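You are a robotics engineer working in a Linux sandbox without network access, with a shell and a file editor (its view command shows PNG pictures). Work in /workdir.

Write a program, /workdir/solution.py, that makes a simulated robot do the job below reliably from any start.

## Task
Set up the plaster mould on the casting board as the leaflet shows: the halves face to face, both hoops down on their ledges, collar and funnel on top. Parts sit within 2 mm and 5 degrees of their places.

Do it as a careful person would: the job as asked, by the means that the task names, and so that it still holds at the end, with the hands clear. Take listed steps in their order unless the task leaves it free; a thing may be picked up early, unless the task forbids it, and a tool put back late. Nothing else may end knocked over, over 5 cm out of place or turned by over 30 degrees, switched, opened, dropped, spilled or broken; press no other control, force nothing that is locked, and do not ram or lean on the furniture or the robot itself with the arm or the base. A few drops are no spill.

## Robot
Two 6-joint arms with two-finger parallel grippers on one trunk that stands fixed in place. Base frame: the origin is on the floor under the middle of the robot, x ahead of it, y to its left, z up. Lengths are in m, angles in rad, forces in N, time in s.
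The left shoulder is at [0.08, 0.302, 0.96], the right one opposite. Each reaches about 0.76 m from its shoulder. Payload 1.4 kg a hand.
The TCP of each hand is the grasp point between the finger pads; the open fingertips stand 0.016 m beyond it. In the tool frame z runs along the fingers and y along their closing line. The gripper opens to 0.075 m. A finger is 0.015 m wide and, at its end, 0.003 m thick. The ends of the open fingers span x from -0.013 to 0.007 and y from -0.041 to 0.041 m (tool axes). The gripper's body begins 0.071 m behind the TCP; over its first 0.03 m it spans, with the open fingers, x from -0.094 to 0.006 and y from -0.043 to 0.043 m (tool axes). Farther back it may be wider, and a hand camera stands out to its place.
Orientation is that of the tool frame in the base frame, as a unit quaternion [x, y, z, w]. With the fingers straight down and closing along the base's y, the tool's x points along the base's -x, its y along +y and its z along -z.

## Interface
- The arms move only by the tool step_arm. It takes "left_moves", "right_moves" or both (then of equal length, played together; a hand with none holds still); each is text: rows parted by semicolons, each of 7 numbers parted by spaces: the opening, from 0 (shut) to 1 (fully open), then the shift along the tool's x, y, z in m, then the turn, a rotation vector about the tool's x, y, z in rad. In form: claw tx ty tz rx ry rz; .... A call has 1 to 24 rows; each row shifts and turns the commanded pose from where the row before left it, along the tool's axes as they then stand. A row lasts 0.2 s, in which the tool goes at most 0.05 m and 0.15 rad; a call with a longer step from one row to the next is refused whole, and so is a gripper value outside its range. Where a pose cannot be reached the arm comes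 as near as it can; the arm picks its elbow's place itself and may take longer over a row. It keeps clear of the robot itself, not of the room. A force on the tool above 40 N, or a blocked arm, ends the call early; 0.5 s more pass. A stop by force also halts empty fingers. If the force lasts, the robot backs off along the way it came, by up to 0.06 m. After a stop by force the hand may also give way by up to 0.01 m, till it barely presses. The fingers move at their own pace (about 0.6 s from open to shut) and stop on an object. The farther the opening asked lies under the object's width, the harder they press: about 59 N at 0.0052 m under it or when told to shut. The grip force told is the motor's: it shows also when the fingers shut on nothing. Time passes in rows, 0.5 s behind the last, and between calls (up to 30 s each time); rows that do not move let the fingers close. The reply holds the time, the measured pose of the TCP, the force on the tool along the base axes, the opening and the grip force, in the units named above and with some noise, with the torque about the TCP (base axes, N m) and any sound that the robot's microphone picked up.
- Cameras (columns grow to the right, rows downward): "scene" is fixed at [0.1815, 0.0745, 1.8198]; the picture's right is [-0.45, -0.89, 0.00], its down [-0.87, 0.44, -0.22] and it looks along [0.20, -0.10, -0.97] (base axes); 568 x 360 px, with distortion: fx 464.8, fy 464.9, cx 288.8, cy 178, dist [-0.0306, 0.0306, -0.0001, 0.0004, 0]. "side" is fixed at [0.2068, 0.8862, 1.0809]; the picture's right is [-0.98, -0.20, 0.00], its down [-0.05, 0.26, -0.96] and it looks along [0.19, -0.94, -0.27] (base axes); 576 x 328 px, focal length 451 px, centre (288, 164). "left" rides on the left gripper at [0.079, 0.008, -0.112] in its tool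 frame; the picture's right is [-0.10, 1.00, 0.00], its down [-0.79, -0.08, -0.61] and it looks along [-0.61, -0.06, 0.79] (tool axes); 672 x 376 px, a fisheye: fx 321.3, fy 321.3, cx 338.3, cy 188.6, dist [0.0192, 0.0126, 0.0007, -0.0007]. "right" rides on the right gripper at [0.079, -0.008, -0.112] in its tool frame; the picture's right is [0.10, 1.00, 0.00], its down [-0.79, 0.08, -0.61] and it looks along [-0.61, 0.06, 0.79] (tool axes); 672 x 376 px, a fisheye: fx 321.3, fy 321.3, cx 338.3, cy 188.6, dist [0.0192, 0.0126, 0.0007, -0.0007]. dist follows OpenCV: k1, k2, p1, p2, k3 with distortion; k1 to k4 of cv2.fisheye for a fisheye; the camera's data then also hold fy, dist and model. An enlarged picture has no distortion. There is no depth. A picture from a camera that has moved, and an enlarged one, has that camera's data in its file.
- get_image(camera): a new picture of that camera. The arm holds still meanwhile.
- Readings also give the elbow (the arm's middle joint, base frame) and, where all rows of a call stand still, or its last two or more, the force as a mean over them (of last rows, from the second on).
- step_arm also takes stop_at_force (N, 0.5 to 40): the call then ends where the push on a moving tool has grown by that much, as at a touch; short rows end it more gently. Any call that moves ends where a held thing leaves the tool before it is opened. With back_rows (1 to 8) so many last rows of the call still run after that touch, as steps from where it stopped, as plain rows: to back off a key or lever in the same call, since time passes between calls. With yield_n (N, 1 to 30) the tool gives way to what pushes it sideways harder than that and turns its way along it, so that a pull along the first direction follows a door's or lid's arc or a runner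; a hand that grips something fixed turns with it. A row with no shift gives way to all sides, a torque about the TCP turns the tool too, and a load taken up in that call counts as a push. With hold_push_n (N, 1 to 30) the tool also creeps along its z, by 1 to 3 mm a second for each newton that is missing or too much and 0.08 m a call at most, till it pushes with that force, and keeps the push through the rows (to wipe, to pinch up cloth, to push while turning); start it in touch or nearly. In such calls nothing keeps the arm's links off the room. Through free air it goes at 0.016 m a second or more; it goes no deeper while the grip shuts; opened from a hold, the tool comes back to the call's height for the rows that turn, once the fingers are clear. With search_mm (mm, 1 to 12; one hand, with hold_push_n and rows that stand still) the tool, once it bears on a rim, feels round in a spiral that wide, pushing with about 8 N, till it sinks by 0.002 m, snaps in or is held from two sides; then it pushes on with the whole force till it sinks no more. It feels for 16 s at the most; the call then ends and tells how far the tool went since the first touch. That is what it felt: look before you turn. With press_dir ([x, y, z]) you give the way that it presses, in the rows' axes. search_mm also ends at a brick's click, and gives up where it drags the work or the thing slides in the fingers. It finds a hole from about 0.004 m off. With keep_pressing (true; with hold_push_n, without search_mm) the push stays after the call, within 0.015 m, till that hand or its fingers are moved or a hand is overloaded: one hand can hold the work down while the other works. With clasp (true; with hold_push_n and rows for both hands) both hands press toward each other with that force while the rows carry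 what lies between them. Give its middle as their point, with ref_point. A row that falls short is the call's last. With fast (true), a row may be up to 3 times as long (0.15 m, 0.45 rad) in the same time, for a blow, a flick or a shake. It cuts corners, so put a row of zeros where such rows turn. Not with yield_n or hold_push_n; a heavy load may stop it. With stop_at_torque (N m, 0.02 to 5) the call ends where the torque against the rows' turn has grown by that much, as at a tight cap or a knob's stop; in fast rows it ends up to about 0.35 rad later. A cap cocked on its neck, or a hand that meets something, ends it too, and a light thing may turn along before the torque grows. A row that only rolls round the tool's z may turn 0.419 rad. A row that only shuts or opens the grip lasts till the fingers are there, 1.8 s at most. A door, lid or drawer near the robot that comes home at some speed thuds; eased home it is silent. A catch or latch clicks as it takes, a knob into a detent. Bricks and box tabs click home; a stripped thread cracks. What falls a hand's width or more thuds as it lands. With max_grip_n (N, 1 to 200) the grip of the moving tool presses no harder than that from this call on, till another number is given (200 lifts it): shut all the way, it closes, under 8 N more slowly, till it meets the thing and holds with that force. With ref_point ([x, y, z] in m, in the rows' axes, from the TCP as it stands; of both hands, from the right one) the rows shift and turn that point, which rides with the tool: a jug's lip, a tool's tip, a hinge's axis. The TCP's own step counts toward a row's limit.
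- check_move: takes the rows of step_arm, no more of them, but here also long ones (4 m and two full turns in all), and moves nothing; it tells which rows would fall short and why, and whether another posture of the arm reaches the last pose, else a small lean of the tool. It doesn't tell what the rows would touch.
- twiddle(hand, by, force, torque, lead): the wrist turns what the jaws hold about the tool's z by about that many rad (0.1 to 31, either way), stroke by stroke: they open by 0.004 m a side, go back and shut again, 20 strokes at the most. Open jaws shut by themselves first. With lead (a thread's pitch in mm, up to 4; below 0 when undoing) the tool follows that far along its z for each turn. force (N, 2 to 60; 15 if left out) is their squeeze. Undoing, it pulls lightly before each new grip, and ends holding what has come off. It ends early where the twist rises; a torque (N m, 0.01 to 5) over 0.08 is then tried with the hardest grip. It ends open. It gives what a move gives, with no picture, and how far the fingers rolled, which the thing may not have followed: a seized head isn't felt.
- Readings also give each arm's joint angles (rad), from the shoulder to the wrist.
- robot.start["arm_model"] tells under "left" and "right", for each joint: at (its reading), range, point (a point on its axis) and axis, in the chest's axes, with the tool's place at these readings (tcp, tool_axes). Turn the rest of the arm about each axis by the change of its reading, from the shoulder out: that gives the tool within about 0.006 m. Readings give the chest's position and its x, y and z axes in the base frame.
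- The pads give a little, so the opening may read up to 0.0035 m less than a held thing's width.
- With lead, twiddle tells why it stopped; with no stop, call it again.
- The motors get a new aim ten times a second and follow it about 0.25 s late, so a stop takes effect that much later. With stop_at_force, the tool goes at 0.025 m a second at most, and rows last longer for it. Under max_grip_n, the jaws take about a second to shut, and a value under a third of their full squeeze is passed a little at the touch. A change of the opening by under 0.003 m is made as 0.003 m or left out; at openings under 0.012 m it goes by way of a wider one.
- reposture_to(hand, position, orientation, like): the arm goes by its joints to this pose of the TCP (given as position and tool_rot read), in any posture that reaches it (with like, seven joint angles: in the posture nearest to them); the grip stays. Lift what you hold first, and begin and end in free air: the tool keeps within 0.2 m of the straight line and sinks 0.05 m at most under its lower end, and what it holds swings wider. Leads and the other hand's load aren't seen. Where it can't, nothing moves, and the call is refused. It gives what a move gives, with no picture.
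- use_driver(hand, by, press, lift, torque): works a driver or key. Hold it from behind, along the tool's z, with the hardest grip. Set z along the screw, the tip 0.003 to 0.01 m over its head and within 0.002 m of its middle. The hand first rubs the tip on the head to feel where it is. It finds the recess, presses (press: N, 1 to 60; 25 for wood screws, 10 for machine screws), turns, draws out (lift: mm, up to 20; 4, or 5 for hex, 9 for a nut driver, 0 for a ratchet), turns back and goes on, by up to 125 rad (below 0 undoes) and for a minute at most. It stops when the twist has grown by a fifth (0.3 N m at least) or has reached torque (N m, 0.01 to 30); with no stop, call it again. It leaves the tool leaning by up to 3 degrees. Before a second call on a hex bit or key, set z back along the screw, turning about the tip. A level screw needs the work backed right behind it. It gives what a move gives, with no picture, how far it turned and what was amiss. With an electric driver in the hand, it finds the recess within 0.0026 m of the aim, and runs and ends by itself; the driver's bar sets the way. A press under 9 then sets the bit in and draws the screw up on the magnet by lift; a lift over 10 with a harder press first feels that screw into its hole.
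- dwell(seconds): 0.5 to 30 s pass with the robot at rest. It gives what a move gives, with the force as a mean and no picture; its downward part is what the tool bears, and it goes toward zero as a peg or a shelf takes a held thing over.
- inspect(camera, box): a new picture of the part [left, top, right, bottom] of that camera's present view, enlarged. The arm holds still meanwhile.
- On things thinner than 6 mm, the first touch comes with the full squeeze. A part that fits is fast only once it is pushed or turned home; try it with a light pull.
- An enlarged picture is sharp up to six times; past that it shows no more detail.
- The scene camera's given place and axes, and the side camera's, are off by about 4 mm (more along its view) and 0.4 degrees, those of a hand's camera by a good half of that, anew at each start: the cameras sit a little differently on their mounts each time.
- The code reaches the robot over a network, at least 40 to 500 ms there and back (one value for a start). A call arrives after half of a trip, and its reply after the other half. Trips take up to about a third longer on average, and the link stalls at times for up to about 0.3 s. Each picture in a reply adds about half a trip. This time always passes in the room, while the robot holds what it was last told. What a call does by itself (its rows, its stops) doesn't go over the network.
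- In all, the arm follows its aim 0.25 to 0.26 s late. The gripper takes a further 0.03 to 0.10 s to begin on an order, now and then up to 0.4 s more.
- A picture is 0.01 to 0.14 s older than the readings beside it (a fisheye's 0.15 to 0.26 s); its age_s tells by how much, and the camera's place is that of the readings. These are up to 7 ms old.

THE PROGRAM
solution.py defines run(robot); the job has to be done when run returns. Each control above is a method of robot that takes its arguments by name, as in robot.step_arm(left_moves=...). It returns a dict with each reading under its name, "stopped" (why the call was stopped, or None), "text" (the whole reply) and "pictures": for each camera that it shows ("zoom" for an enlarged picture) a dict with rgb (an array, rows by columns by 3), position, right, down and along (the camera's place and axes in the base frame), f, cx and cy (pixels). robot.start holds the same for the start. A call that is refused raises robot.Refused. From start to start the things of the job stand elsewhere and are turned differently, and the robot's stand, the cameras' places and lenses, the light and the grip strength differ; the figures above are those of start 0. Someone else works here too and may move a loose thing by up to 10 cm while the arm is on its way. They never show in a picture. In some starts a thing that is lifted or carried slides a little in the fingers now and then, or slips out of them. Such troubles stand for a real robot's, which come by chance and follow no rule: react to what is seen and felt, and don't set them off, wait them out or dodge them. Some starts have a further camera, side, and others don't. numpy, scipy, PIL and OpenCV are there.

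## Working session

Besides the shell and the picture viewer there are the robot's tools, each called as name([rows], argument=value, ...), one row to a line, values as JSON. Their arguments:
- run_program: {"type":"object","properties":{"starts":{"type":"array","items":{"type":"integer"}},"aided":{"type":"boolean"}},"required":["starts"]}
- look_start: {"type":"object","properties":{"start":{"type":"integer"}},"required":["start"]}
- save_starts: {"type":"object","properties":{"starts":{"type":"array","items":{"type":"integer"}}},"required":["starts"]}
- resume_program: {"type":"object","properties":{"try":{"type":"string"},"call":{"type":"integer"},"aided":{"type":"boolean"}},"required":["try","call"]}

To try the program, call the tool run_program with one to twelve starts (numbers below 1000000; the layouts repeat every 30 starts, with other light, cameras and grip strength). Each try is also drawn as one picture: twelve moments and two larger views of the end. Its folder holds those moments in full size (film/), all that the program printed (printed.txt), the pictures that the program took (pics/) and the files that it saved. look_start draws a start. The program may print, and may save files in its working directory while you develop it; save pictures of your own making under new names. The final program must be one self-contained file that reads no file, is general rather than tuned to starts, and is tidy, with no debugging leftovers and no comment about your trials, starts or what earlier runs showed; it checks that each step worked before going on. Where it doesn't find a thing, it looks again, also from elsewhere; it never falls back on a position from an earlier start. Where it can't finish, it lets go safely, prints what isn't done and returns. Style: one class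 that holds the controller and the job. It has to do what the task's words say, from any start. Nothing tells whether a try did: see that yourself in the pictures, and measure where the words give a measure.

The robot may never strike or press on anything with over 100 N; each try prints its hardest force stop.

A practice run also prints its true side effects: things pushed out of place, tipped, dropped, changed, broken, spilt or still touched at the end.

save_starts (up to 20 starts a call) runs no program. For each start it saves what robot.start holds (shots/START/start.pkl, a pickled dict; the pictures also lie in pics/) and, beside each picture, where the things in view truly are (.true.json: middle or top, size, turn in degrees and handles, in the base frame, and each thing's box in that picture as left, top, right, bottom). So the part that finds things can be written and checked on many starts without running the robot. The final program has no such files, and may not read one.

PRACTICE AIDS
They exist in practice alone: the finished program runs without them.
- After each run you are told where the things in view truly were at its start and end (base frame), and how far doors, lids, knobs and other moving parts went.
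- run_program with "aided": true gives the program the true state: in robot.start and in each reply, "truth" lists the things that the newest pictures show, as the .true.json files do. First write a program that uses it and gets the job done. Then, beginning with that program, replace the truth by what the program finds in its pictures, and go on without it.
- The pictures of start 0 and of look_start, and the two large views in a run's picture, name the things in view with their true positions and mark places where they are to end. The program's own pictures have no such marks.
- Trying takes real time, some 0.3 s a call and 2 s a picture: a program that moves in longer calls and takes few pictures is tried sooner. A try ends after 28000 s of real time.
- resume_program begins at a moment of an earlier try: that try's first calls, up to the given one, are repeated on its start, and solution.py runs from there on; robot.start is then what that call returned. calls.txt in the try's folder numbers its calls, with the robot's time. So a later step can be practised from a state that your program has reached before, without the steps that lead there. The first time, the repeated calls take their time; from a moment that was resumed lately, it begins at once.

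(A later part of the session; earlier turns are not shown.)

```bash
cd /workdir && cat src/h_sight.py
```

```text
    # ------------------------------------------------------------ seeing

    def picture(self, camera, region):
        return make_view(self.robot.inspect(camera=camera, box=[int(edge) for edge in region])["pictures"]["zoom"])

    def eye(self, arm):
        return self.tool(arm) @ nudged(arm.mount, arm.model[MOUNT])

    def scenery(self):
        return [self.table] + [self.easel] * bool(self.easel)

    def forget(self, thing, spread):
        """Cuts a part loose in the filter and gives it a fresh uncertainty."""
        self.covariance[thing.slot] = self.covariance[:, thing.slot] = 0
        self.covariance[thing.slot, thing.slot] = np.diag(spread ** 2)

    def loosen(self, things, spread):
        """Allows for these parts having moved as one."""
        motion = np.zeros((len(self.covariance), 6))
        for thing in things:
            motion[thing.slot] = lever(thing.pose[:3, 3] - things[0].pose[:3, 3]) * spread
        self.covariance += motion @ motion.T

    def stack(self):
        return [self.board] + [thing for thing in self.things if thing.placed]

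    def match(self, view, arm, subjects, hand):
        """Fits some parts, or the fingers, in a hand camera's picture, with the filter's uncertainty as the prior."""
        tool, tool_rates = self.tool(arm), self.tool_rates(arm)
        view.pose = self.eye(arm)
        eye_rates = lever(view.pose[:3, 3] - tool[:3, 3]) @ tool_rates
        eye_rates[:, arm.slot][:, MOUNT] = in_parent(tool)
        bodies, rates, free = [Record(shape=hand, pose=tool)], [eye_rates, tool_rates], [0]
        for thing in subjects + [t for t in self.things if t.pose is not None and not any(t is s for s in subjects)]:
            traced = len(bodies) <= len(subjects)
            if traced or thing.arm is arm:
                free.append(len(bodies))
                rates.append(lever(thing.pose[:3, 3] - tool[:3, 3]) @ tool_rates * (thing.arm is arm))
                rates[-1][:, thing.slot] = in_parent(tool) if thing.arm is arm else np.eye(6)
            bodies.append(Record(shape=thing.shape if traced else untraced(thing.shape), pose=thing.pose))
        rates = np.concatenate(rates)
        prior = rates @ self.covariance @ rates.T + np.diag(np.r_[np.zeros(6), np.tile(PICTURE_NOISE, len(free))] ** 2)
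        radius = 3 * pixel_spread(view, bodies[:len(subjects) + 1], prior)
        result = fit(view, bodies + self.scenery(), free, prior, (9, 5, 3) if radius > 6 else (6, 3),
                     coarse=int(min(radius, 90)) * (radius > 9))
        result.rates = rates
        return result

    def absorb(self, result):
        gain = self.covariance @ result.rates.T
        step = gain @ result.pull
        self.covariance -= gain @ result.firmness @ gain.T
        self.covariance = (self.covariance + self.covariance.T) / 2
        for arm in self.arms:
            arm.model += step[arm.slot]
        for thing in self.things:
            if thing.arm:
                thing.in_hand = nudged(thing.in_hand, step[thing.slot])
                thing.pose = self.tool(thing.arm) @ thing.in_hand
            elif thing.pose is not None:
                thing.pose = nudged(thing.pose, step[thing.slot])

    def measure(self, view, arm, subjects):
        """Feeds the filter with those of the parts that show where they should; notes on each how well it showed."""
        mask = hand_shape(arm.width, False)
        for thing in subjects:
            thing.count, thing.support = 0, 0.0
        while subjects:
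            result = self.match(view, arm, subjects, mask)
            for thing, count, support in zip(subjects, result.counts[1:], result.supports[1:]):
                thing.count, thing.support = count, support
            shown = [thing for thing in subjects if thing.count >= 15]
            if not shown:
                return
            worst = min(shown, key=lambda thing: thing.support)
            if worst.support >= 0.45:
                return self.absorb(result)
            subjects = [thing for thing in shown if thing is not worst and thing.support >= min(0.45, worst.support + 0.1)]

    def look(self, arm):
        """Takes a picture with a hand's camera and measures the hand, what it holds and what stands in view."""
        view = self.picture(arm.hand, HAND_VIEW)
        if arm.mount is None:
            arm.mount = inverse(forward(arm.hand, arm.read)) @ view.pose
        if arm.thing:
            self.measure(view, arm, [arm.thing])
        elif self.covariance.diagonal()[arm.slot][MOUNT].max() > (0.5 * MM) ** 2:
            result = self.match(view, arm, [], hand_shape(arm.width, True))
            if result.supports[0] > 0.55:
                self.absorb(result)
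        for thing in self.standing():
            self.loosen([thing], on_table(0.1 * MM, 0.08 * DEG))
        self.measure(view, arm, self.standing())
        view.pose = self.eye(arm)
        return view

    def fit_group(self, view, group, frame, others):
        """Fits bodies that keep their places within one frame, which lies roughly as given on the table."""
        bodies = [Record(shape=body.shape, pose=frame @ body.pose) for body in group]
        motion = np.concatenate([np.zeros((6, 6))] + [lever(b.pose[:3, 3] - frame[:3, 3]) * on_table(5 * MM, 8 * DEG) for b in bodies])
        noise = np.r_[0, 0, 0.006 * (view.pose[2, 3] - TABLE), np.zeros(3), np.tile(PICTURE_NOISE, len(group))]
        result = fit(view, bodies + others, list(range(len(bodies))), motion @ motion.T + np.diag(noise ** 2), (12, 7, 4, 3))
        middle = carry(result.poses[0], group[0].shape.middle[None])[0]
        pixel = project(Record(**{**vars(view), "pose": result.eye}), middle)[0]
        placed = shifted(result.poses[0], on_level(view, [pixel], middle[2])[0] - middle) @ inverse(group[0].pose)
        return Record(frame=levelled(placed, frame[2, 3]), support=result.supports[0], count=result.counts[0],
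                      quality=result.supports[0] + 0.4 * result.creases[0], whole=within(view, pixel, 20))

    def group_of(self, thing):
        """The bodies that go with a part that is sought, in its frame on the table."""
        own = Record(shape=thing.shape, pose=pose(KIT[thing.kind].rest * UP), thing=thing)
        riders = self.stack()[1:] if thing is self.board else []
        return [own] + [Record(shape=rider.shape, pose=rider.on_board, thing=rider) for rider in riders]

    def lost(self):
        return [thing for thing in self.things if thing.pose is None and not thing.placed]

    def lose(self, thing):
        for rider in self.stack()[1:] if thing is self.board and thing.pose is not None else []:
            rider.on_board, rider.pose = inverse(thing.pose) @ rider.pose, None
        thing.pose = None

    def search(self, view, in_the_way=()):
        """Looks all over a picture for the parts that are lost."""
        labels = paint_labels(view)
        for paints in SEARCH_ORDER:
            while True:
                sought = {thing.kind: thing for thing in self.lost() if KIT[thing.kind].paint == paints[0]}
                known = self.scenery()[1:] + [t for t in self.things if t.pose is not None] + list(in_the_way)
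                hidden = silhouette(view, known, 2) | ~silhouette(view, [self.table])
                mask = np.isin(labels, [PAINTS.index(paint) for paint in paints]) & ~hidden
                evidence, guesses = np.where(hidden, 0.4, mask).astype(np.float32), []
                for patch in blobs(cv2.morphologyEx(mask.astype(np.uint8), cv2.MORPH_CLOSE, np.ones((5, 5))), 400)[:3]:
                    for thing in sought.values():
                        group, yaws = self.group_of(thing), np.arange(0, KIT[thing.kind].period - DEG, 7.5 * DEG)
                        found = likely_poses(view, evidence, patch, group, group[0].shape.solids[0].paint, yaws)
                        guesses += [(score, frame, group) for score, frame in peaks(found)]
                guesses = sorted((guess for guess in guesses if guess[0] > 0.4), key=lambda guess: -guess[0])
                fits = [(self.fit_group(view, group, frame, known + [self.table]), group) for _, frame, group in guesses[:10]]
                fits = [(f, group) for f, group in fits if f.support > 0.62 and f.count > 30 and f.whole]
                if not fits:
                    break
                best, group = max(fits, key=lambda pair: pair[0].quality)
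                self.adopt(group, best.frame)
                if group[0].thing.kind == "funnel":
                    self.find_holder(view, best.frame, known + [group[0].thing, self.table])

    def adopt(self, group, frame):
        for body in group:
            body.thing.pose = frame @ body.pose
            self.forget(body.thing, on_table(0.4 * MM, 0.3 * DEG))
        self.loosen([body.thing for body in group], on_table(2 * MM, 1.2 * DEG))

    def find_holder(self, view, under, others):
        if self.holder.pose is None:
            group = self.group_of(self.holder)
            fits = [self.fit_group(view, group, under @ pose(axes=turn(2, yaw)), others) for yaw in np.arange(6) * 15 * DEG]
            best = max(fits, key=lambda f: f.quality)
            if best.support > 0.4:
                self.adopt(group, best.frame)

    def survey(self):
        """With the arms out of the way, finds everything anew through the scene camera: an overview, then close-ups."""
        for arm in self.arms:
            self.park(arm)
        whole = self.robot.start["pictures"]["scene"]
        extent = np.array(whole["rgb"].shape[1::-1])
        overview = self.picture("scene", [0, 0, *extent])
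        labels = paint_labels(overview)
        self.table, self.easel = find_table(overview, labels), find_easel(overview, labels)
        if self.table is None:
            raise RuntimeError("the table isn't in view")
        for thing in self.things:
            if not thing.arm and not thing.placed:
                self.lose(thing)
        patches = strange_patches(overview, labels, self.table, self.scenery()[1:], 4)
        for patch in sorted(patches, key=lambda p: size(on_level(overview, [p.mean(0)])[0, :2] - WORK_MIDDLE)):
            covered = silhouette(overview, self.standing(), 4)[patch[:, 1], patch[:, 0]]
            spot = on_level(overview, [patch.mean(0)])[0]
            if not self.lost() or (~covered).sum() < 45 or size(spot[:2] - WORK_MIDDLE) > 0.55:
                continue
            corners = (np.array([patch.min(0), patch.max(0)]) - overview.centre) * whole["f"] / overview.f + [whole["cx"], whole["cy"]]
            half = np.maximum(np.ptp(corners, axis=0) / 2 + 14, 31)
            self.search(self.picture("scene", np.clip([corners.mean(0) - half, corners.mean(0) + half], 0, extent).ravel()))
        patches = strange_patches(overview, labels, self.table, self.scenery()[1:] + self.standing(), 10)
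        self.clutter = [slab("unknown", on_level(overview, patch), 0, CLUTTER_HEIGHT) for patch in patches]

    def sight(self, arm, thing):
        """Looks, and makes sure that a part is where it is thought to be or else finds it again in the picture."""
        view = self.look(arm)
        if thing.count >= 15 and thing.support >= 0.45:
            return view
        self.lose(thing)
        self.search(view, [Record(shape=hand_shape(arm.width, False), pose=self.tool(arm))])
        raise RuntimeError(f"the {thing.kind} isn't where it was")
```

```bash
cd /workdir && cat src/i_plan.py src/j_job.py
```

```text
    # ------------------------------------------------------------ planning

    def placed(self, kind):
        return [thing.pose for thing in self.things if thing.placed and thing.kind == kind]

    def seats(self, kind):
        """The poses in which a part may sit on what is set up so far."""
        if kind == "foot":
            support = self.board.pose
        elif kind in ("half", "funnel"):
            support, = self.placed("foot" if kind == "half" else "collar")
        else:
            first, second = self.placed("half")
            support = nudged(first, gap(first, second @ pose(axes=turn(2, np.pi))) / 2)
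        count = 24 if kind == "funnel" else 2
        return support @ pose(axes=turn(2, np.arange(count) * 2 * np.pi / count)) @ pose(SEATS[kind])

    def reach_costs(self, arm, tools, rise):
        """How awkward it is to hold the tool at these poses and above them; infinite where it can't be done."""
        margin = np.min([self.margin(arm, self.joints_for(arm, shifted(tools, height * UP))) for height in (0, rise)], axis=0)
        margin -= min(2 * self.doubt(arm), 0.03)
        lean = np.arcsin(-tools[..., 2, 0])
        return np.where(margin > 0.03, (0.07 / np.maximum(margin, 0.03)) ** 2 + ((lean - 10 * DEG) / (30 * DEG)) ** 2, np.inf)

    def hold_costs(self, arm, thing, rests, frames, rise, extra=0.0, beside=(), most=200):
        """For each resting pose of a part and each grip: the cost of taking or leaving it so, from and to straight above."""
        tools, bodies = rests[:, None] @ frames, self.obstacles(arm, [thing])
        costs = self.reach_costs(arm, tools, rise) + extra
        chosen = np.argsort(costs, axis=None)[:min(np.isfinite(costs).sum(), most)]
        rest, grip = np.unravel_index(chosen, costs.shape)
        out = np.full(costs.shape, np.inf)
        if not len(chosen):
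            return out
        heights, width = np.outer(np.linspace(0, rise, 4), UP), KIT[thing.kind].grips.width
        sweep = pose(heights) @ tools[rest, grip][:, None]
        opened, shut = (carry(sweep, hand_points(w)) for w in (opening_for(thing.kind), width))
        near = [body for body in bodies if any(body is part for part in self.stack())] + list(beside) + [TABLE_LEVEL]
        far = [body for body in bodies if not any(body is part for part in near)]
        itself = [Record(shape=thing.shape, pose=np.eye(4))]
        own = np.minimum(clearance(carry(pose(heights) @ frames[grip][:, None], hand_points(opening_for(thing.kind))), HAND.radii, itself, 3 * MM).min(1),
                         clearance(carry(frames[grip], hand_points(width + 5 * MM)), HAND.radii, itself, 3 * MM))
        tight = np.minimum(*(clearance(points, HAND.radii, near, 5 * MM).min(1) for points in (opened, shut)))
        loose = clearance(opened, HAND.radii, far, 25 * MM).min(1)
        crowding = (8 * MM / np.maximum(loose, MM)) ** 2 + (1.5 * MM / np.maximum(tight, MM)) ** 2
        out[rest, grip] = np.where((own > 2.4 * MM) & (tight > 1.5 * MM) & (loose > 3 * MM), costs[rest, grip] + crowding, np.inf)
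        return out

    def seat_costs(self, arm, thing, frames, extra=0.0):
        """For each seat of a part and each grip, the cost of setting it there; a first half must leave room for the second."""
        kit, seats = KIT[thing.kind], self.seats(thing.kind)
        costs = self.hold_costs(arm, thing, seats, frames, kit.rise, extra)
        for i, seat in enumerate(seats if thing.kind == "half" else ()):
            if any(size(gap(seat, taken)[:3]) < 20 * MM for taken in self.placed("half")):
                costs[i] = np.inf
            elif not self.placed("half"):
                first = [Record(shape=thing.shape, pose=seat)]
                costs[i] += min([30] + [self.hold_costs(a, thing, seats[[1 - i]], kit.grips.frames, kit.rise, beside=first, most=60).min()
                                        for a in self.arms])
        return costs

    def free_spots(self, thing):
        """Poses on the table with room all round for a part."""
        places = np.mgrid[0.2:0.6:0.025, -0.45:0.55:0.025, TABLE:TABLE + 1].reshape(3, -1).T
        on_top = clearance((places[:, None] + circle(0, 0, 0.06, -0.01, 8))[..., None, :], 0, [self.table]).max(1) < 0
        yaws = np.arange(0, KIT[thing.kind].period - DEG, 15 * DEG)
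        spots = pose(places[on_top, None], turn(2, yaws)).reshape(-1, 4, 4)
        bodies = [t for t in self.standing() if t is not thing] + self.scenery()[1:] + self.clutter
        outline = thing.shape.points[thing.shape.points[:, 2] < 22 * MM][::12]
        return spots[clearance(carry(spots, outline), 0, bodies) > 22 * MM]

    def plan_relay(self, thing, takes):
        """A place on the table to leave a part so that it can be taken from there to its seat.

        takes lists the ways to get it there: an arm, grips and what each grip has cost so far.
        """
        grips, spots = KIT[thing.kind].grips, self.free_spots(thing)
        gives = [(arm, grips.frames, self.seat_costs(arm, thing, grips.frames, grips.costs).min(0)) for arm in self.arms]

        def rough(arm, frames, costs):
            usable = np.argsort(costs)[:np.isfinite(costs).sum()]
            usable = usable[::len(usable) // 30 + 1]
            return (self.reach_costs(arm, spots[:, None] @ frames[usable], HOVER) + costs[usable]).min(1, initial=np.inf)

        def exact(spot, ways):
            options = [(arm, frames, self.hold_costs(arm, thing, spot[None], frames, HOVER, costs)[0]) for arm, frames, costs in ways]
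            arm, frames, costs = min(options, key=lambda option: option[2].min())
            return Record(arm=arm, thing=thing, grip=frames[costs.argmin()], cost=costs.min(), spot=spot)

        way = 4 * np.linalg.norm(spots[:, :3, 3] - thing.pose[:3, 3], axis=1)
        totals = way + sum(np.min([rough(*option) for option in ways], axis=0) for ways in (takes, gives))
        plans = []
        for i in np.argsort(totals)[:min(np.isfinite(totals).sum(), 300):3]:
            plan = exact(spots[i], takes)
            plan.cost += way[i] + exact(spots[i], gives).cost
            plans += [plan] * int(np.isfinite(plan.cost))
            if len(plans) == 5:
                break
        return min(plans, key=lambda plan: plan.cost, default=None)

    def plan_pick(self, kind):
        """Which part of a kind to take, with which arm and how: straight to its seat if possible, else by way of the table."""
        grips, plans = KIT[kind].grips, []
        for thing in [t for t in self.things if t.kind == kind and not t.placed and t.pose is not None]:
            takes = [(arm, grips.frames, self.hold_costs(arm, thing, thing.pose[None], grips.frames, HOVER, grips.costs)[0])
                     for arm in self.arms]
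            for arm, _, taking in takes:
                costs = self.seat_costs(arm, thing, grips.frames, taking).min(0)
                plans.append(Record(arm=arm, thing=thing, grip=grips.frames[costs.argmin()], cost=costs.min(), spot=None))
            if min(plan.cost for plan in plans) > RELAY_COST and kind != "funnel":
                relay = self.plan_relay(thing, takes)
                if relay:
                    relay.cost += RELAY_COST
                    plans.append(relay)
        best = min(plans, key=lambda plan: plan.cost)
        if not np.isfinite(best.cost):
            raise RuntimeError(f"no arm can bring the {kind} to its seat")
        return best

    # ------------------------------------------------------------ the job

    def approach(self, arm, target, subject):
        """Goes to a pose that depends on what is seen, by way of a look from higher up while the arm is little known."""
        centres, radii = self.spheres(arm)
        for _ in range(3):
            goal = hover = self.joints_for(arm, target())
            needed = min(2.5 * self.doubt(arm), 30 * MM)
            for height in (0.03, 0.06, 0.1):
                if clearance(carry(self.tool(arm, hover), centres), radii, self.obstacles(arm)) > needed or needed < 8 * MM:
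                    break
                hover = displaced(arm.hand, goal, height * UP)
            if self.margin(arm, goal) < 0:
                raise RuntimeError(f"the {arm.hand} arm can't reach the {subject.kind}")
            self.travel(arm, hover)
            self.sight(arm, subject)
            if hover is goal:
                break

    def pick(self, arm, thing, grip):
        self.park(self.arms[arm is self.arms[0]])
        arm.opening, width = opening_for(thing.kind), KIT[thing.kind].grips.width

        def above(height):
            return shifted(thing.pose @ grip, height * UP)

        self.approach(arm, lambda: above(HOVER), thing)
        if self.miss(arm, above(HOVER)) > 6 * MM:
            self.glide(arm, above(HOVER))
        self.glide(arm, above(22 * MM))
        self.sight(arm, thing)
        self.settle(arm, above(22 * MM), 2 * MM, 2)
        self.glide(arm, above(3 * MM), 5 * MM)
        self.settle(arm, above(MM / 2), MM, 3)
        self.sight(arm, thing)
        self.work_jaws(arm, 0.0)
        if not -4.5 * MM < arm.width - width < 2 * MM:
            raise RuntimeError(f"the fingers didn't close on the {thing.kind}")
        thing.in_hand, thing.arm, arm.thing = between_pads(inverse(self.tool(arm)) @ thing.pose, grip), arm, thing
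        self.forget(thing, np.array([1.5 * MM, 0.5 * MM, 1.5 * MM, 0.8 * DEG, 2 * DEG, 0.8 * DEG]))
        self.glide(arm, shifted(self.tool(arm), (32 * MM + KIT[thing.kind].rest) * UP), 6 * MM)
        self.look(arm)

    def let_go(self, arm, rise):
        """Opens the fingers and draws the hand up, clear of the part."""
        thing = arm.thing
        thing.arm = arm.thing = None
        self.forget(thing, np.array([1.5 * MM] * 3 + [1.5 * DEG] * 3))
        self.work_jaws(arm, opening_for(thing.kind))
        self.glide(arm, shifted(self.tool(arm), rise * UP))

    def set_down(self, arm, spot):
        thing = arm.thing

        def above(height):
            return shifted(spot, height * UP) @ inverse(thing.in_hand)

        self.travel(arm, self.joints_for(arm, above(25 * MM)))
        self.look(arm)
        self.glide(arm, above(5 * MM))
        self.settle(arm, above(MM), MM, 3)
        self.let_go(arm, HOVER)
        thing.pose = levelled(thing.pose, TABLE)
        self.forget(thing, on_table(2 * MM, 2 * DEG))
        self.sight(arm, thing)

    def place(self, arm, index):
        thing, kit = arm.thing, KIT[arm.thing.kind]
        aside = float(thing.kind == "half" and bool(self.placed("half")))

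        def above(height, out=0.0):
            return self.seats(thing.kind)[index] @ pose([aside * out, 0, height]) @ inverse(thing.in_hand)

        def look_again():
            self.loosen([thing], np.array([0.5 * MM, 0, 0.5 * MM, 0, 0.5 * DEG, 0]))
            self.sight(arm, self.board)

        self.loosen([thing], np.array([MM, 0, MM, 0, DEG, 0]))
        self.approach(arm, lambda: above(kit.rise, 15 * MM), self.board)
        self.settle(arm, above(kit.rise, 6 * MM), 1.5 * MM, 2)
        look_again()
        for _ in range(3):
            self.glide(arm, above(kit.entry + 4 * MM, 2 * MM), 5 * MM)
            self.settle(arm, above(kit.entry + 4 * MM, 2 * MM))
            look_again()
            if self.miss(arm, above(kit.entry + 4 * MM, 2 * MM)) < MM:
                break
        heights = np.linspace(kit.entry + 4 * MM, MM / 2, int(kit.entry / (6 * MM)) + 2)[1:]
        for height in heights:
            self.glide(arm, above(height, 0.15 * height), 2.5 * MM, free=False)
            self.trace("descend", arm, above(height))
        self.loosen(self.stack(), on_table(0.7 * MM, 0.5 * DEG))
        look_again()
        self.trace("down", arm, above(0))
        self.let_go(arm, kit.rise)
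        self.loosen(self.stack(), on_table(0.5 * MM, 0.3 * DEG))
        self.look(arm)
        seat = self.seats(thing.kind)[index]
        off = gap(np.eye(4), inverse(seat) @ thing.pose)
        self.trace("seated", arm, off)
        if thing.support < 0.45 or size(off[:2]) > 2 * MM or abs(off[2]) > 2 * MM or tilt(thing.pose) > 3 * DEG:
            raise RuntimeError(f"the {thing.kind} didn't go home")
        thing.pose, thing.placed = levelled(thing.pose, seat[2, 3]), True
        self.forget(thing, on_table(0.3 * MM, 0.3 * DEG))

    def advance(self, kind):
        plan = self.plan_pick(kind)
        arm, thing = plan.arm, plan.thing
        self.pick(arm, thing, plan.grip)
        if plan.spot is not None:
            return self.set_down(arm, plan.spot)
        costs = self.seat_costs(arm, thing, inverse(thing.in_hand)[None])[:, 0]
        if not np.isfinite(costs.min()):
            costs = self.seat_costs(arm, thing, plan.grip[None])[:, 0]
        self.place(arm, int(costs.argmin()))

    def trace(self, *args):
        pass

    def run(self):
        self.survey()
        while len(self.stack()) <= len(STEPS):
            self.advance(STEPS[len(self.stack()) - 1])
        for arm in self.arms:
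            self.park(arm)


def run(robot):
    MouldJob(robot).run()
```

```bash
cd /workdir && cat src/z_debug.py t_plan.py t_survey.py build.py
```

```text
import pickle, time, traceback
np.set_printoptions(suppress=True, linewidth=200, precision=2)
UN = np.array([MM] * 3 + [DEG] * 3)


class Debug(MouldJob):
    shots = 0
    lags = []

    def say(self, *a):
        print(f"[{self.reply['t']:6.1f}]", *a, flush=True)

    def picture(self, camera, region):
        self.shots += 1
        v = super().picture(camera, region)
        self.raw = v.pose.copy()
        return v

    def play(self, arm, aims):
        try:
            super().play(arm, aims)
        finally:
            for l in self.reply["text"].split("\n"):
                if not l.startswith(("t:", "left_", "right_", "chest", "left joints allow", "right joints allow")) and l.strip():
                    self.say("   >>", l[:200])

    def drive(self, arm, path, free=True):
        before, bias, fr = arm.read.copy(), arm.bias.copy(), arm.friction.copy()
        start = self.joints(arm)
        super().drive(arm, path, free)
        self.lags.append(dict(hand=arm.hand, before=before, start=start, path=np.array(path), aim=arm.aim.copy(), read=arm.read.copy(), bias=bias, friction=fr,
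                              free=free, held=bool(arm.thing), now=self.joints(arm), t=self.reply['t']))

    def settle(self, arm, goal, *a):
        n, m = len(self.lags), self.miss(arm, goal)
        super().settle(arm, goal, *a)
        self.say(f"  settle {m/MM:.1f} -> {self.miss(arm, goal)/MM:.1f} in {len(self.lags)-n}", gap(self.tool(arm), goal) / UN)

    def match(self, view, arm, subjects, hand):
        r = super().match(view, arm, subjects, hand)
        self.drawn.append(r.edges)
        return r

    def look(self, arm):
        self.drawn = []
        t0 = self.tool(arm)
        v = super().look(arm)
        self.say(f"  look#{self.shots} n{len(self.drawn)} tool", gap(t0, self.tool(arm)) / UN, f"doubt {self.doubt(arm)/MM:.1f} creep {size(gap(forward(arm.hand, arm.read) @ arm.mount, self.raw)[:3])/MM:.1f}",
                 " ".join(f"{t.kind}:{t.count}/{t.support:.2f}" for t in self.things if t.pose is not None and getattr(t, 'count', 0) >= 15))
        im = np.ascontiguousarray(v.rgb[:, :, ::-1].astype(np.uint8))
        for e in self.drawn[:1] + self.drawn[1:][-1:]:
            for u, ok, o in zip(e.pixels, e.found, e.outline):
                cv2.circle(im, tuple(np.round(u * 8).astype(int)), 9, ((0, 200, 0) if o else (255, 120, 0)) if ok else ((0, 0, 255) if o else (255, 0, 255)), -1, cv2.LINE_AA, 3)
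        cv2.imwrite(f"o{self.shots:03d}.jpg", im)
        state = dict(arm=arm.hand, arms=self.arms, things=self.things, covariance=self.covariance, table=self.table, easel=self.easel, clutter=self.clutter, view=Record(rgb=v.rgb.astype(np.uint8), f=v.f, centre=v.centre, pose=v.pose))
        if SAVE:
            pickle.dump(state, open(f"s{self.shots:03d}.pkl", "wb"))
        return v

    def survey(self):
        super().survey()
        self.say("survey", self.shots, "easel", self.easel and (self.easel.pose[:2, 3].round(3), round(heading(self.easel.pose) / DEG)), "clutter", [c.shape.middle[:2].round(2).tolist() for c in self.clutter])
        self.say("   ", "; ".join(f"{t.kind} " + ("LOST" if t.pose is None else f"{t.pose[0,3]:.3f} {t.pose[1,3]:.3f} {heading(t.pose)/DEG:.0f}") for t in self.things))

    def plan_pick(self, kind):
        t = time.time()
        p = super().plan_pick(kind)
        T = p.thing.pose @ p.grip
        self.say(f"PLAN {kind} {p.arm.hand} cost {p.cost:.1f} lean {np.arcsin(-T[2,0])/DEG:.0f} grip", p.grip[:3, 3] / MM, "spot", None if p.spot is None else (p.spot[:2, 3], round(heading(p.spot) / DEG)), f"{time.time()-t:.1f}s")
        return p

    def pick(self, arm, thing, grip):
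        super().pick(arm, thing, grip)
        self.say(f" picked width {arm.width/MM:.1f} force {self.reply[arm.hand + '_grip_force']} in-hand off", gap(inverse(grip), thing.in_hand) / UN)

    def trace(self, what, arm, value):
        if np.ndim(value) == 2:
            self.say("  ", what, gap(value, self.tool(arm)) / UN, "F", self.reply[arm.hand + "_wrist_force"])
        else:
            self.say("  ", what, value / UN)


SAVE = True


def run(robot):
    job = Debug(robot)
    try:
        job.run()
    except Exception:
        print(traceback.format_exc())
    for arm in job.arms:
        print(arm.hand, "offsets", arm.model[OFFSETS] / DEG, "base", arm.model[BASE] / UN, "mount", arm.model[MOUNT] / UN, "fr", arm.friction * 1e3, "bias", arm.bias * 1e3)
    pickle.dump(job.lags, open("lags.pkl", "wb"))
import sys,pickle,time,numpy as np
from solution import *
L=pickle.load(open('layouts.pkl','rb'))
KIND={'casting board':'board','plaster mould foot':'foot','plaster mould half':'half','blue mould hoop':'blue','red mould hoop':'red','plaster mould collar':'collar','yellow funnel':'funnel','funnel holder':'holder'}
def undist(p):
    K=np.array([[p['f'],0,p['cx']-.5],[0,p['fy'],p['cy']-.5],[0,0,1]])
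    q=dict(p);q.update(rgb=cv2.undistort(p['rgb'],K,np.array(p['dist'])));return q
def make(s):
    st=pickle.load(open(f'shots/{s}/start.pkl','rb'));job=MouldJob(Record(start=st))
    v=make_view(undist(st['pictures']['scene']));lab=paint_labels(v);job.table=find_table(v,lab);job.easel=find_easel(v,lab)
    for t in L[s]:
        if 'leaflet' in t['name']: job.easel=Record(shape=SHAPES['easel'],pose=pose([*t['centre'][:2],TABLE],turn(2,t['yaw']*DEG))@pose([0,-.0965,0]))
        if t['name'] in KIND:
            th=next(x for x in job.things if x.kind==KIND[t['name']] and x.pose is None);th.pose=pose([*t['centre'][:2],t['foot_top_z'][0]],turn(2,t['yaw']*DEG))
    for a in job.arms: a.read=a.aim=PARKED.copy()
    return job
if __name__=='__main__':
  for s in map(int,sys.argv[1:]):
    job=make(s);out=[];t0=time.time()
    for kind in STEPS:
        for k in range(3):
            try: p=job.plan_pick(kind)
            except RuntimeError as e:
                th=next(x for x in job.things if x.kind==kind and not x.placed)
                tk=[round(job.hold_costs(a,th,th.pose[None],KIT[kind].grips.frames,HOVER).min(),1) for a in job.arms];gv=[round(job.seat_costs(a,th,KIT[kind].grips.frames).min(),1) for a in job.arms]
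                out.append(f'**{kind} FAIL take{list(map(float,tk))} give{list(map(float,gv))}**');p=Record(thing=th,spot=None);i=len(job.placed(kind));break
            out.append(f"{kind[:3]}{'>' if p.spot is not None else ' '}{p.arm.hand[0].upper()}{p.cost:.0f}/{np.arcsin(-p.grip[2,0])/DEG:.0f}")
            if p.spot is None: i=job.seat_costs(p.arm,p.thing,p.grip[None])[:,0].argmin();break
            p.thing.pose=p.spot
        p.thing.pose=job.seats(kind)[i];p.thing.placed=True
    print(s,' '.join(out),f'{time.time()-t0:.0f}s',flush=True)
import sys,pickle,json,glob,time,re
from solution import *
from t_plan import L,KIND
def pic(f):
    j=json.load(open(f));j['rgb']=cv2.imread(f[:-4]+'png')[:,:,::-1];return j
class Replay(MouldJob):
    def __init__(self,d):
        st=dict(pickle.load(open('shots/0/start.pkl','rb')));st['pictures']={'scene':pic(d+'/pics/000_scene.json')}
        super().__init__(Record(start=st))
        self.saved=[pic(f) for f in sorted(glob.glob(d+'/pics/*_zoom.json'))];self.n=0;self.log=[]
    def park(self,arm): pass
    def picture(self,camera,region):
        w=self.robot.start['pictures']['scene'];self.n+=1
        if region[2]-region[0]>500: return make_view(self.saved[0])
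        c=(np.array(region).reshape(2,2).mean(0)-[w['cx'],w['cy']])/w['f']
        ray=np.array(w['along'])+c[0]*np.array(w['right'])+c[1]*np.array(w['down']);ray/=size(ray)
        vs=[make_view(p) for p in self.saved[1:]]
        return max(vs,key=lambda v:rays_through(v,np.array([v.extent/2]))[0]@ray)
    def fit_group(self,view,group,frame,others):
        f=super().fit_group(view,group,frame,others);self.log.append((self.n,group[0].thing.kind,f));return f
for d in sys.argv[1:]:
    if d=='-v': continue
    s=int(re.search(r'start(\d+)',d)[1]);job=Replay(d);t=time.time();job.survey();out=[];E=[]
    for th in job.things:
        if th.pose is None: out.append(th.kind+' LOST');continue
        tr=min((x for x in L[s%30] if KIND.get(x['name'])==th.kind),key=lambda x:size(th.pose[:2,3]-x['centre'][:2]))
        p=KIT[th.kind].period/DEG;dy=(heading(th.pose)/DEG-tr['yaw']+p/2)%p-p/2
        E.append((th.kind,(th.pose[:2,3]-tr['centre'][:2])/MM,dy*(th.kind!='funnel')))
    m=np.median([e[1] for e in E],0)
    out+=[f'{k} {(e-m).round(1)} {dy:.0f}' for k,e,dy in E if size(e-m)>3.5 or abs(dy)>3]
    sup={}
    for n,k,f in job.log: sup[k]=max(sup.get(k,0),f.support)
    print(s,f'{time.time()-t:.1f}s pics {job.n} shift',m.round(0),'clutter',[c.shape.middle[:2].round(2).tolist() for c in job.clutter if size(c.shape.middle[:2]-WORK_MIDDLE)<.45],out,{k:round(float(v),2) for k,v in sup.items() if v<.85},flush=True)
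    if '-v' in sys.argv:
        for n,k,f in job.log: print('    ',n,k,f.frame[:2,3].round(3),round(heading(f.frame)/DEG),round(f.support,2),f.count,round(f.quality,2))
import sys,glob
parts=sorted(f for f in glob.glob('/workdir/src/*.py') if not f.split('/')[-1].startswith('z_'))
parts.sort(key=lambda f:f.split('/')[-1].replace('c_','c1_'))
s=''.join(open(f).read() for f in parts)
if 'final' not in sys.argv: s+=open('/workdir/src/z_debug.py').read()
for a in sys.argv[1:]:
    if a.endswith('.py'): s+=open(a).read()
compile(s,'solution.py','exec')
open('/workdir/solution.py','w').write(s)
print(len(s.splitlines()),'lines')
```

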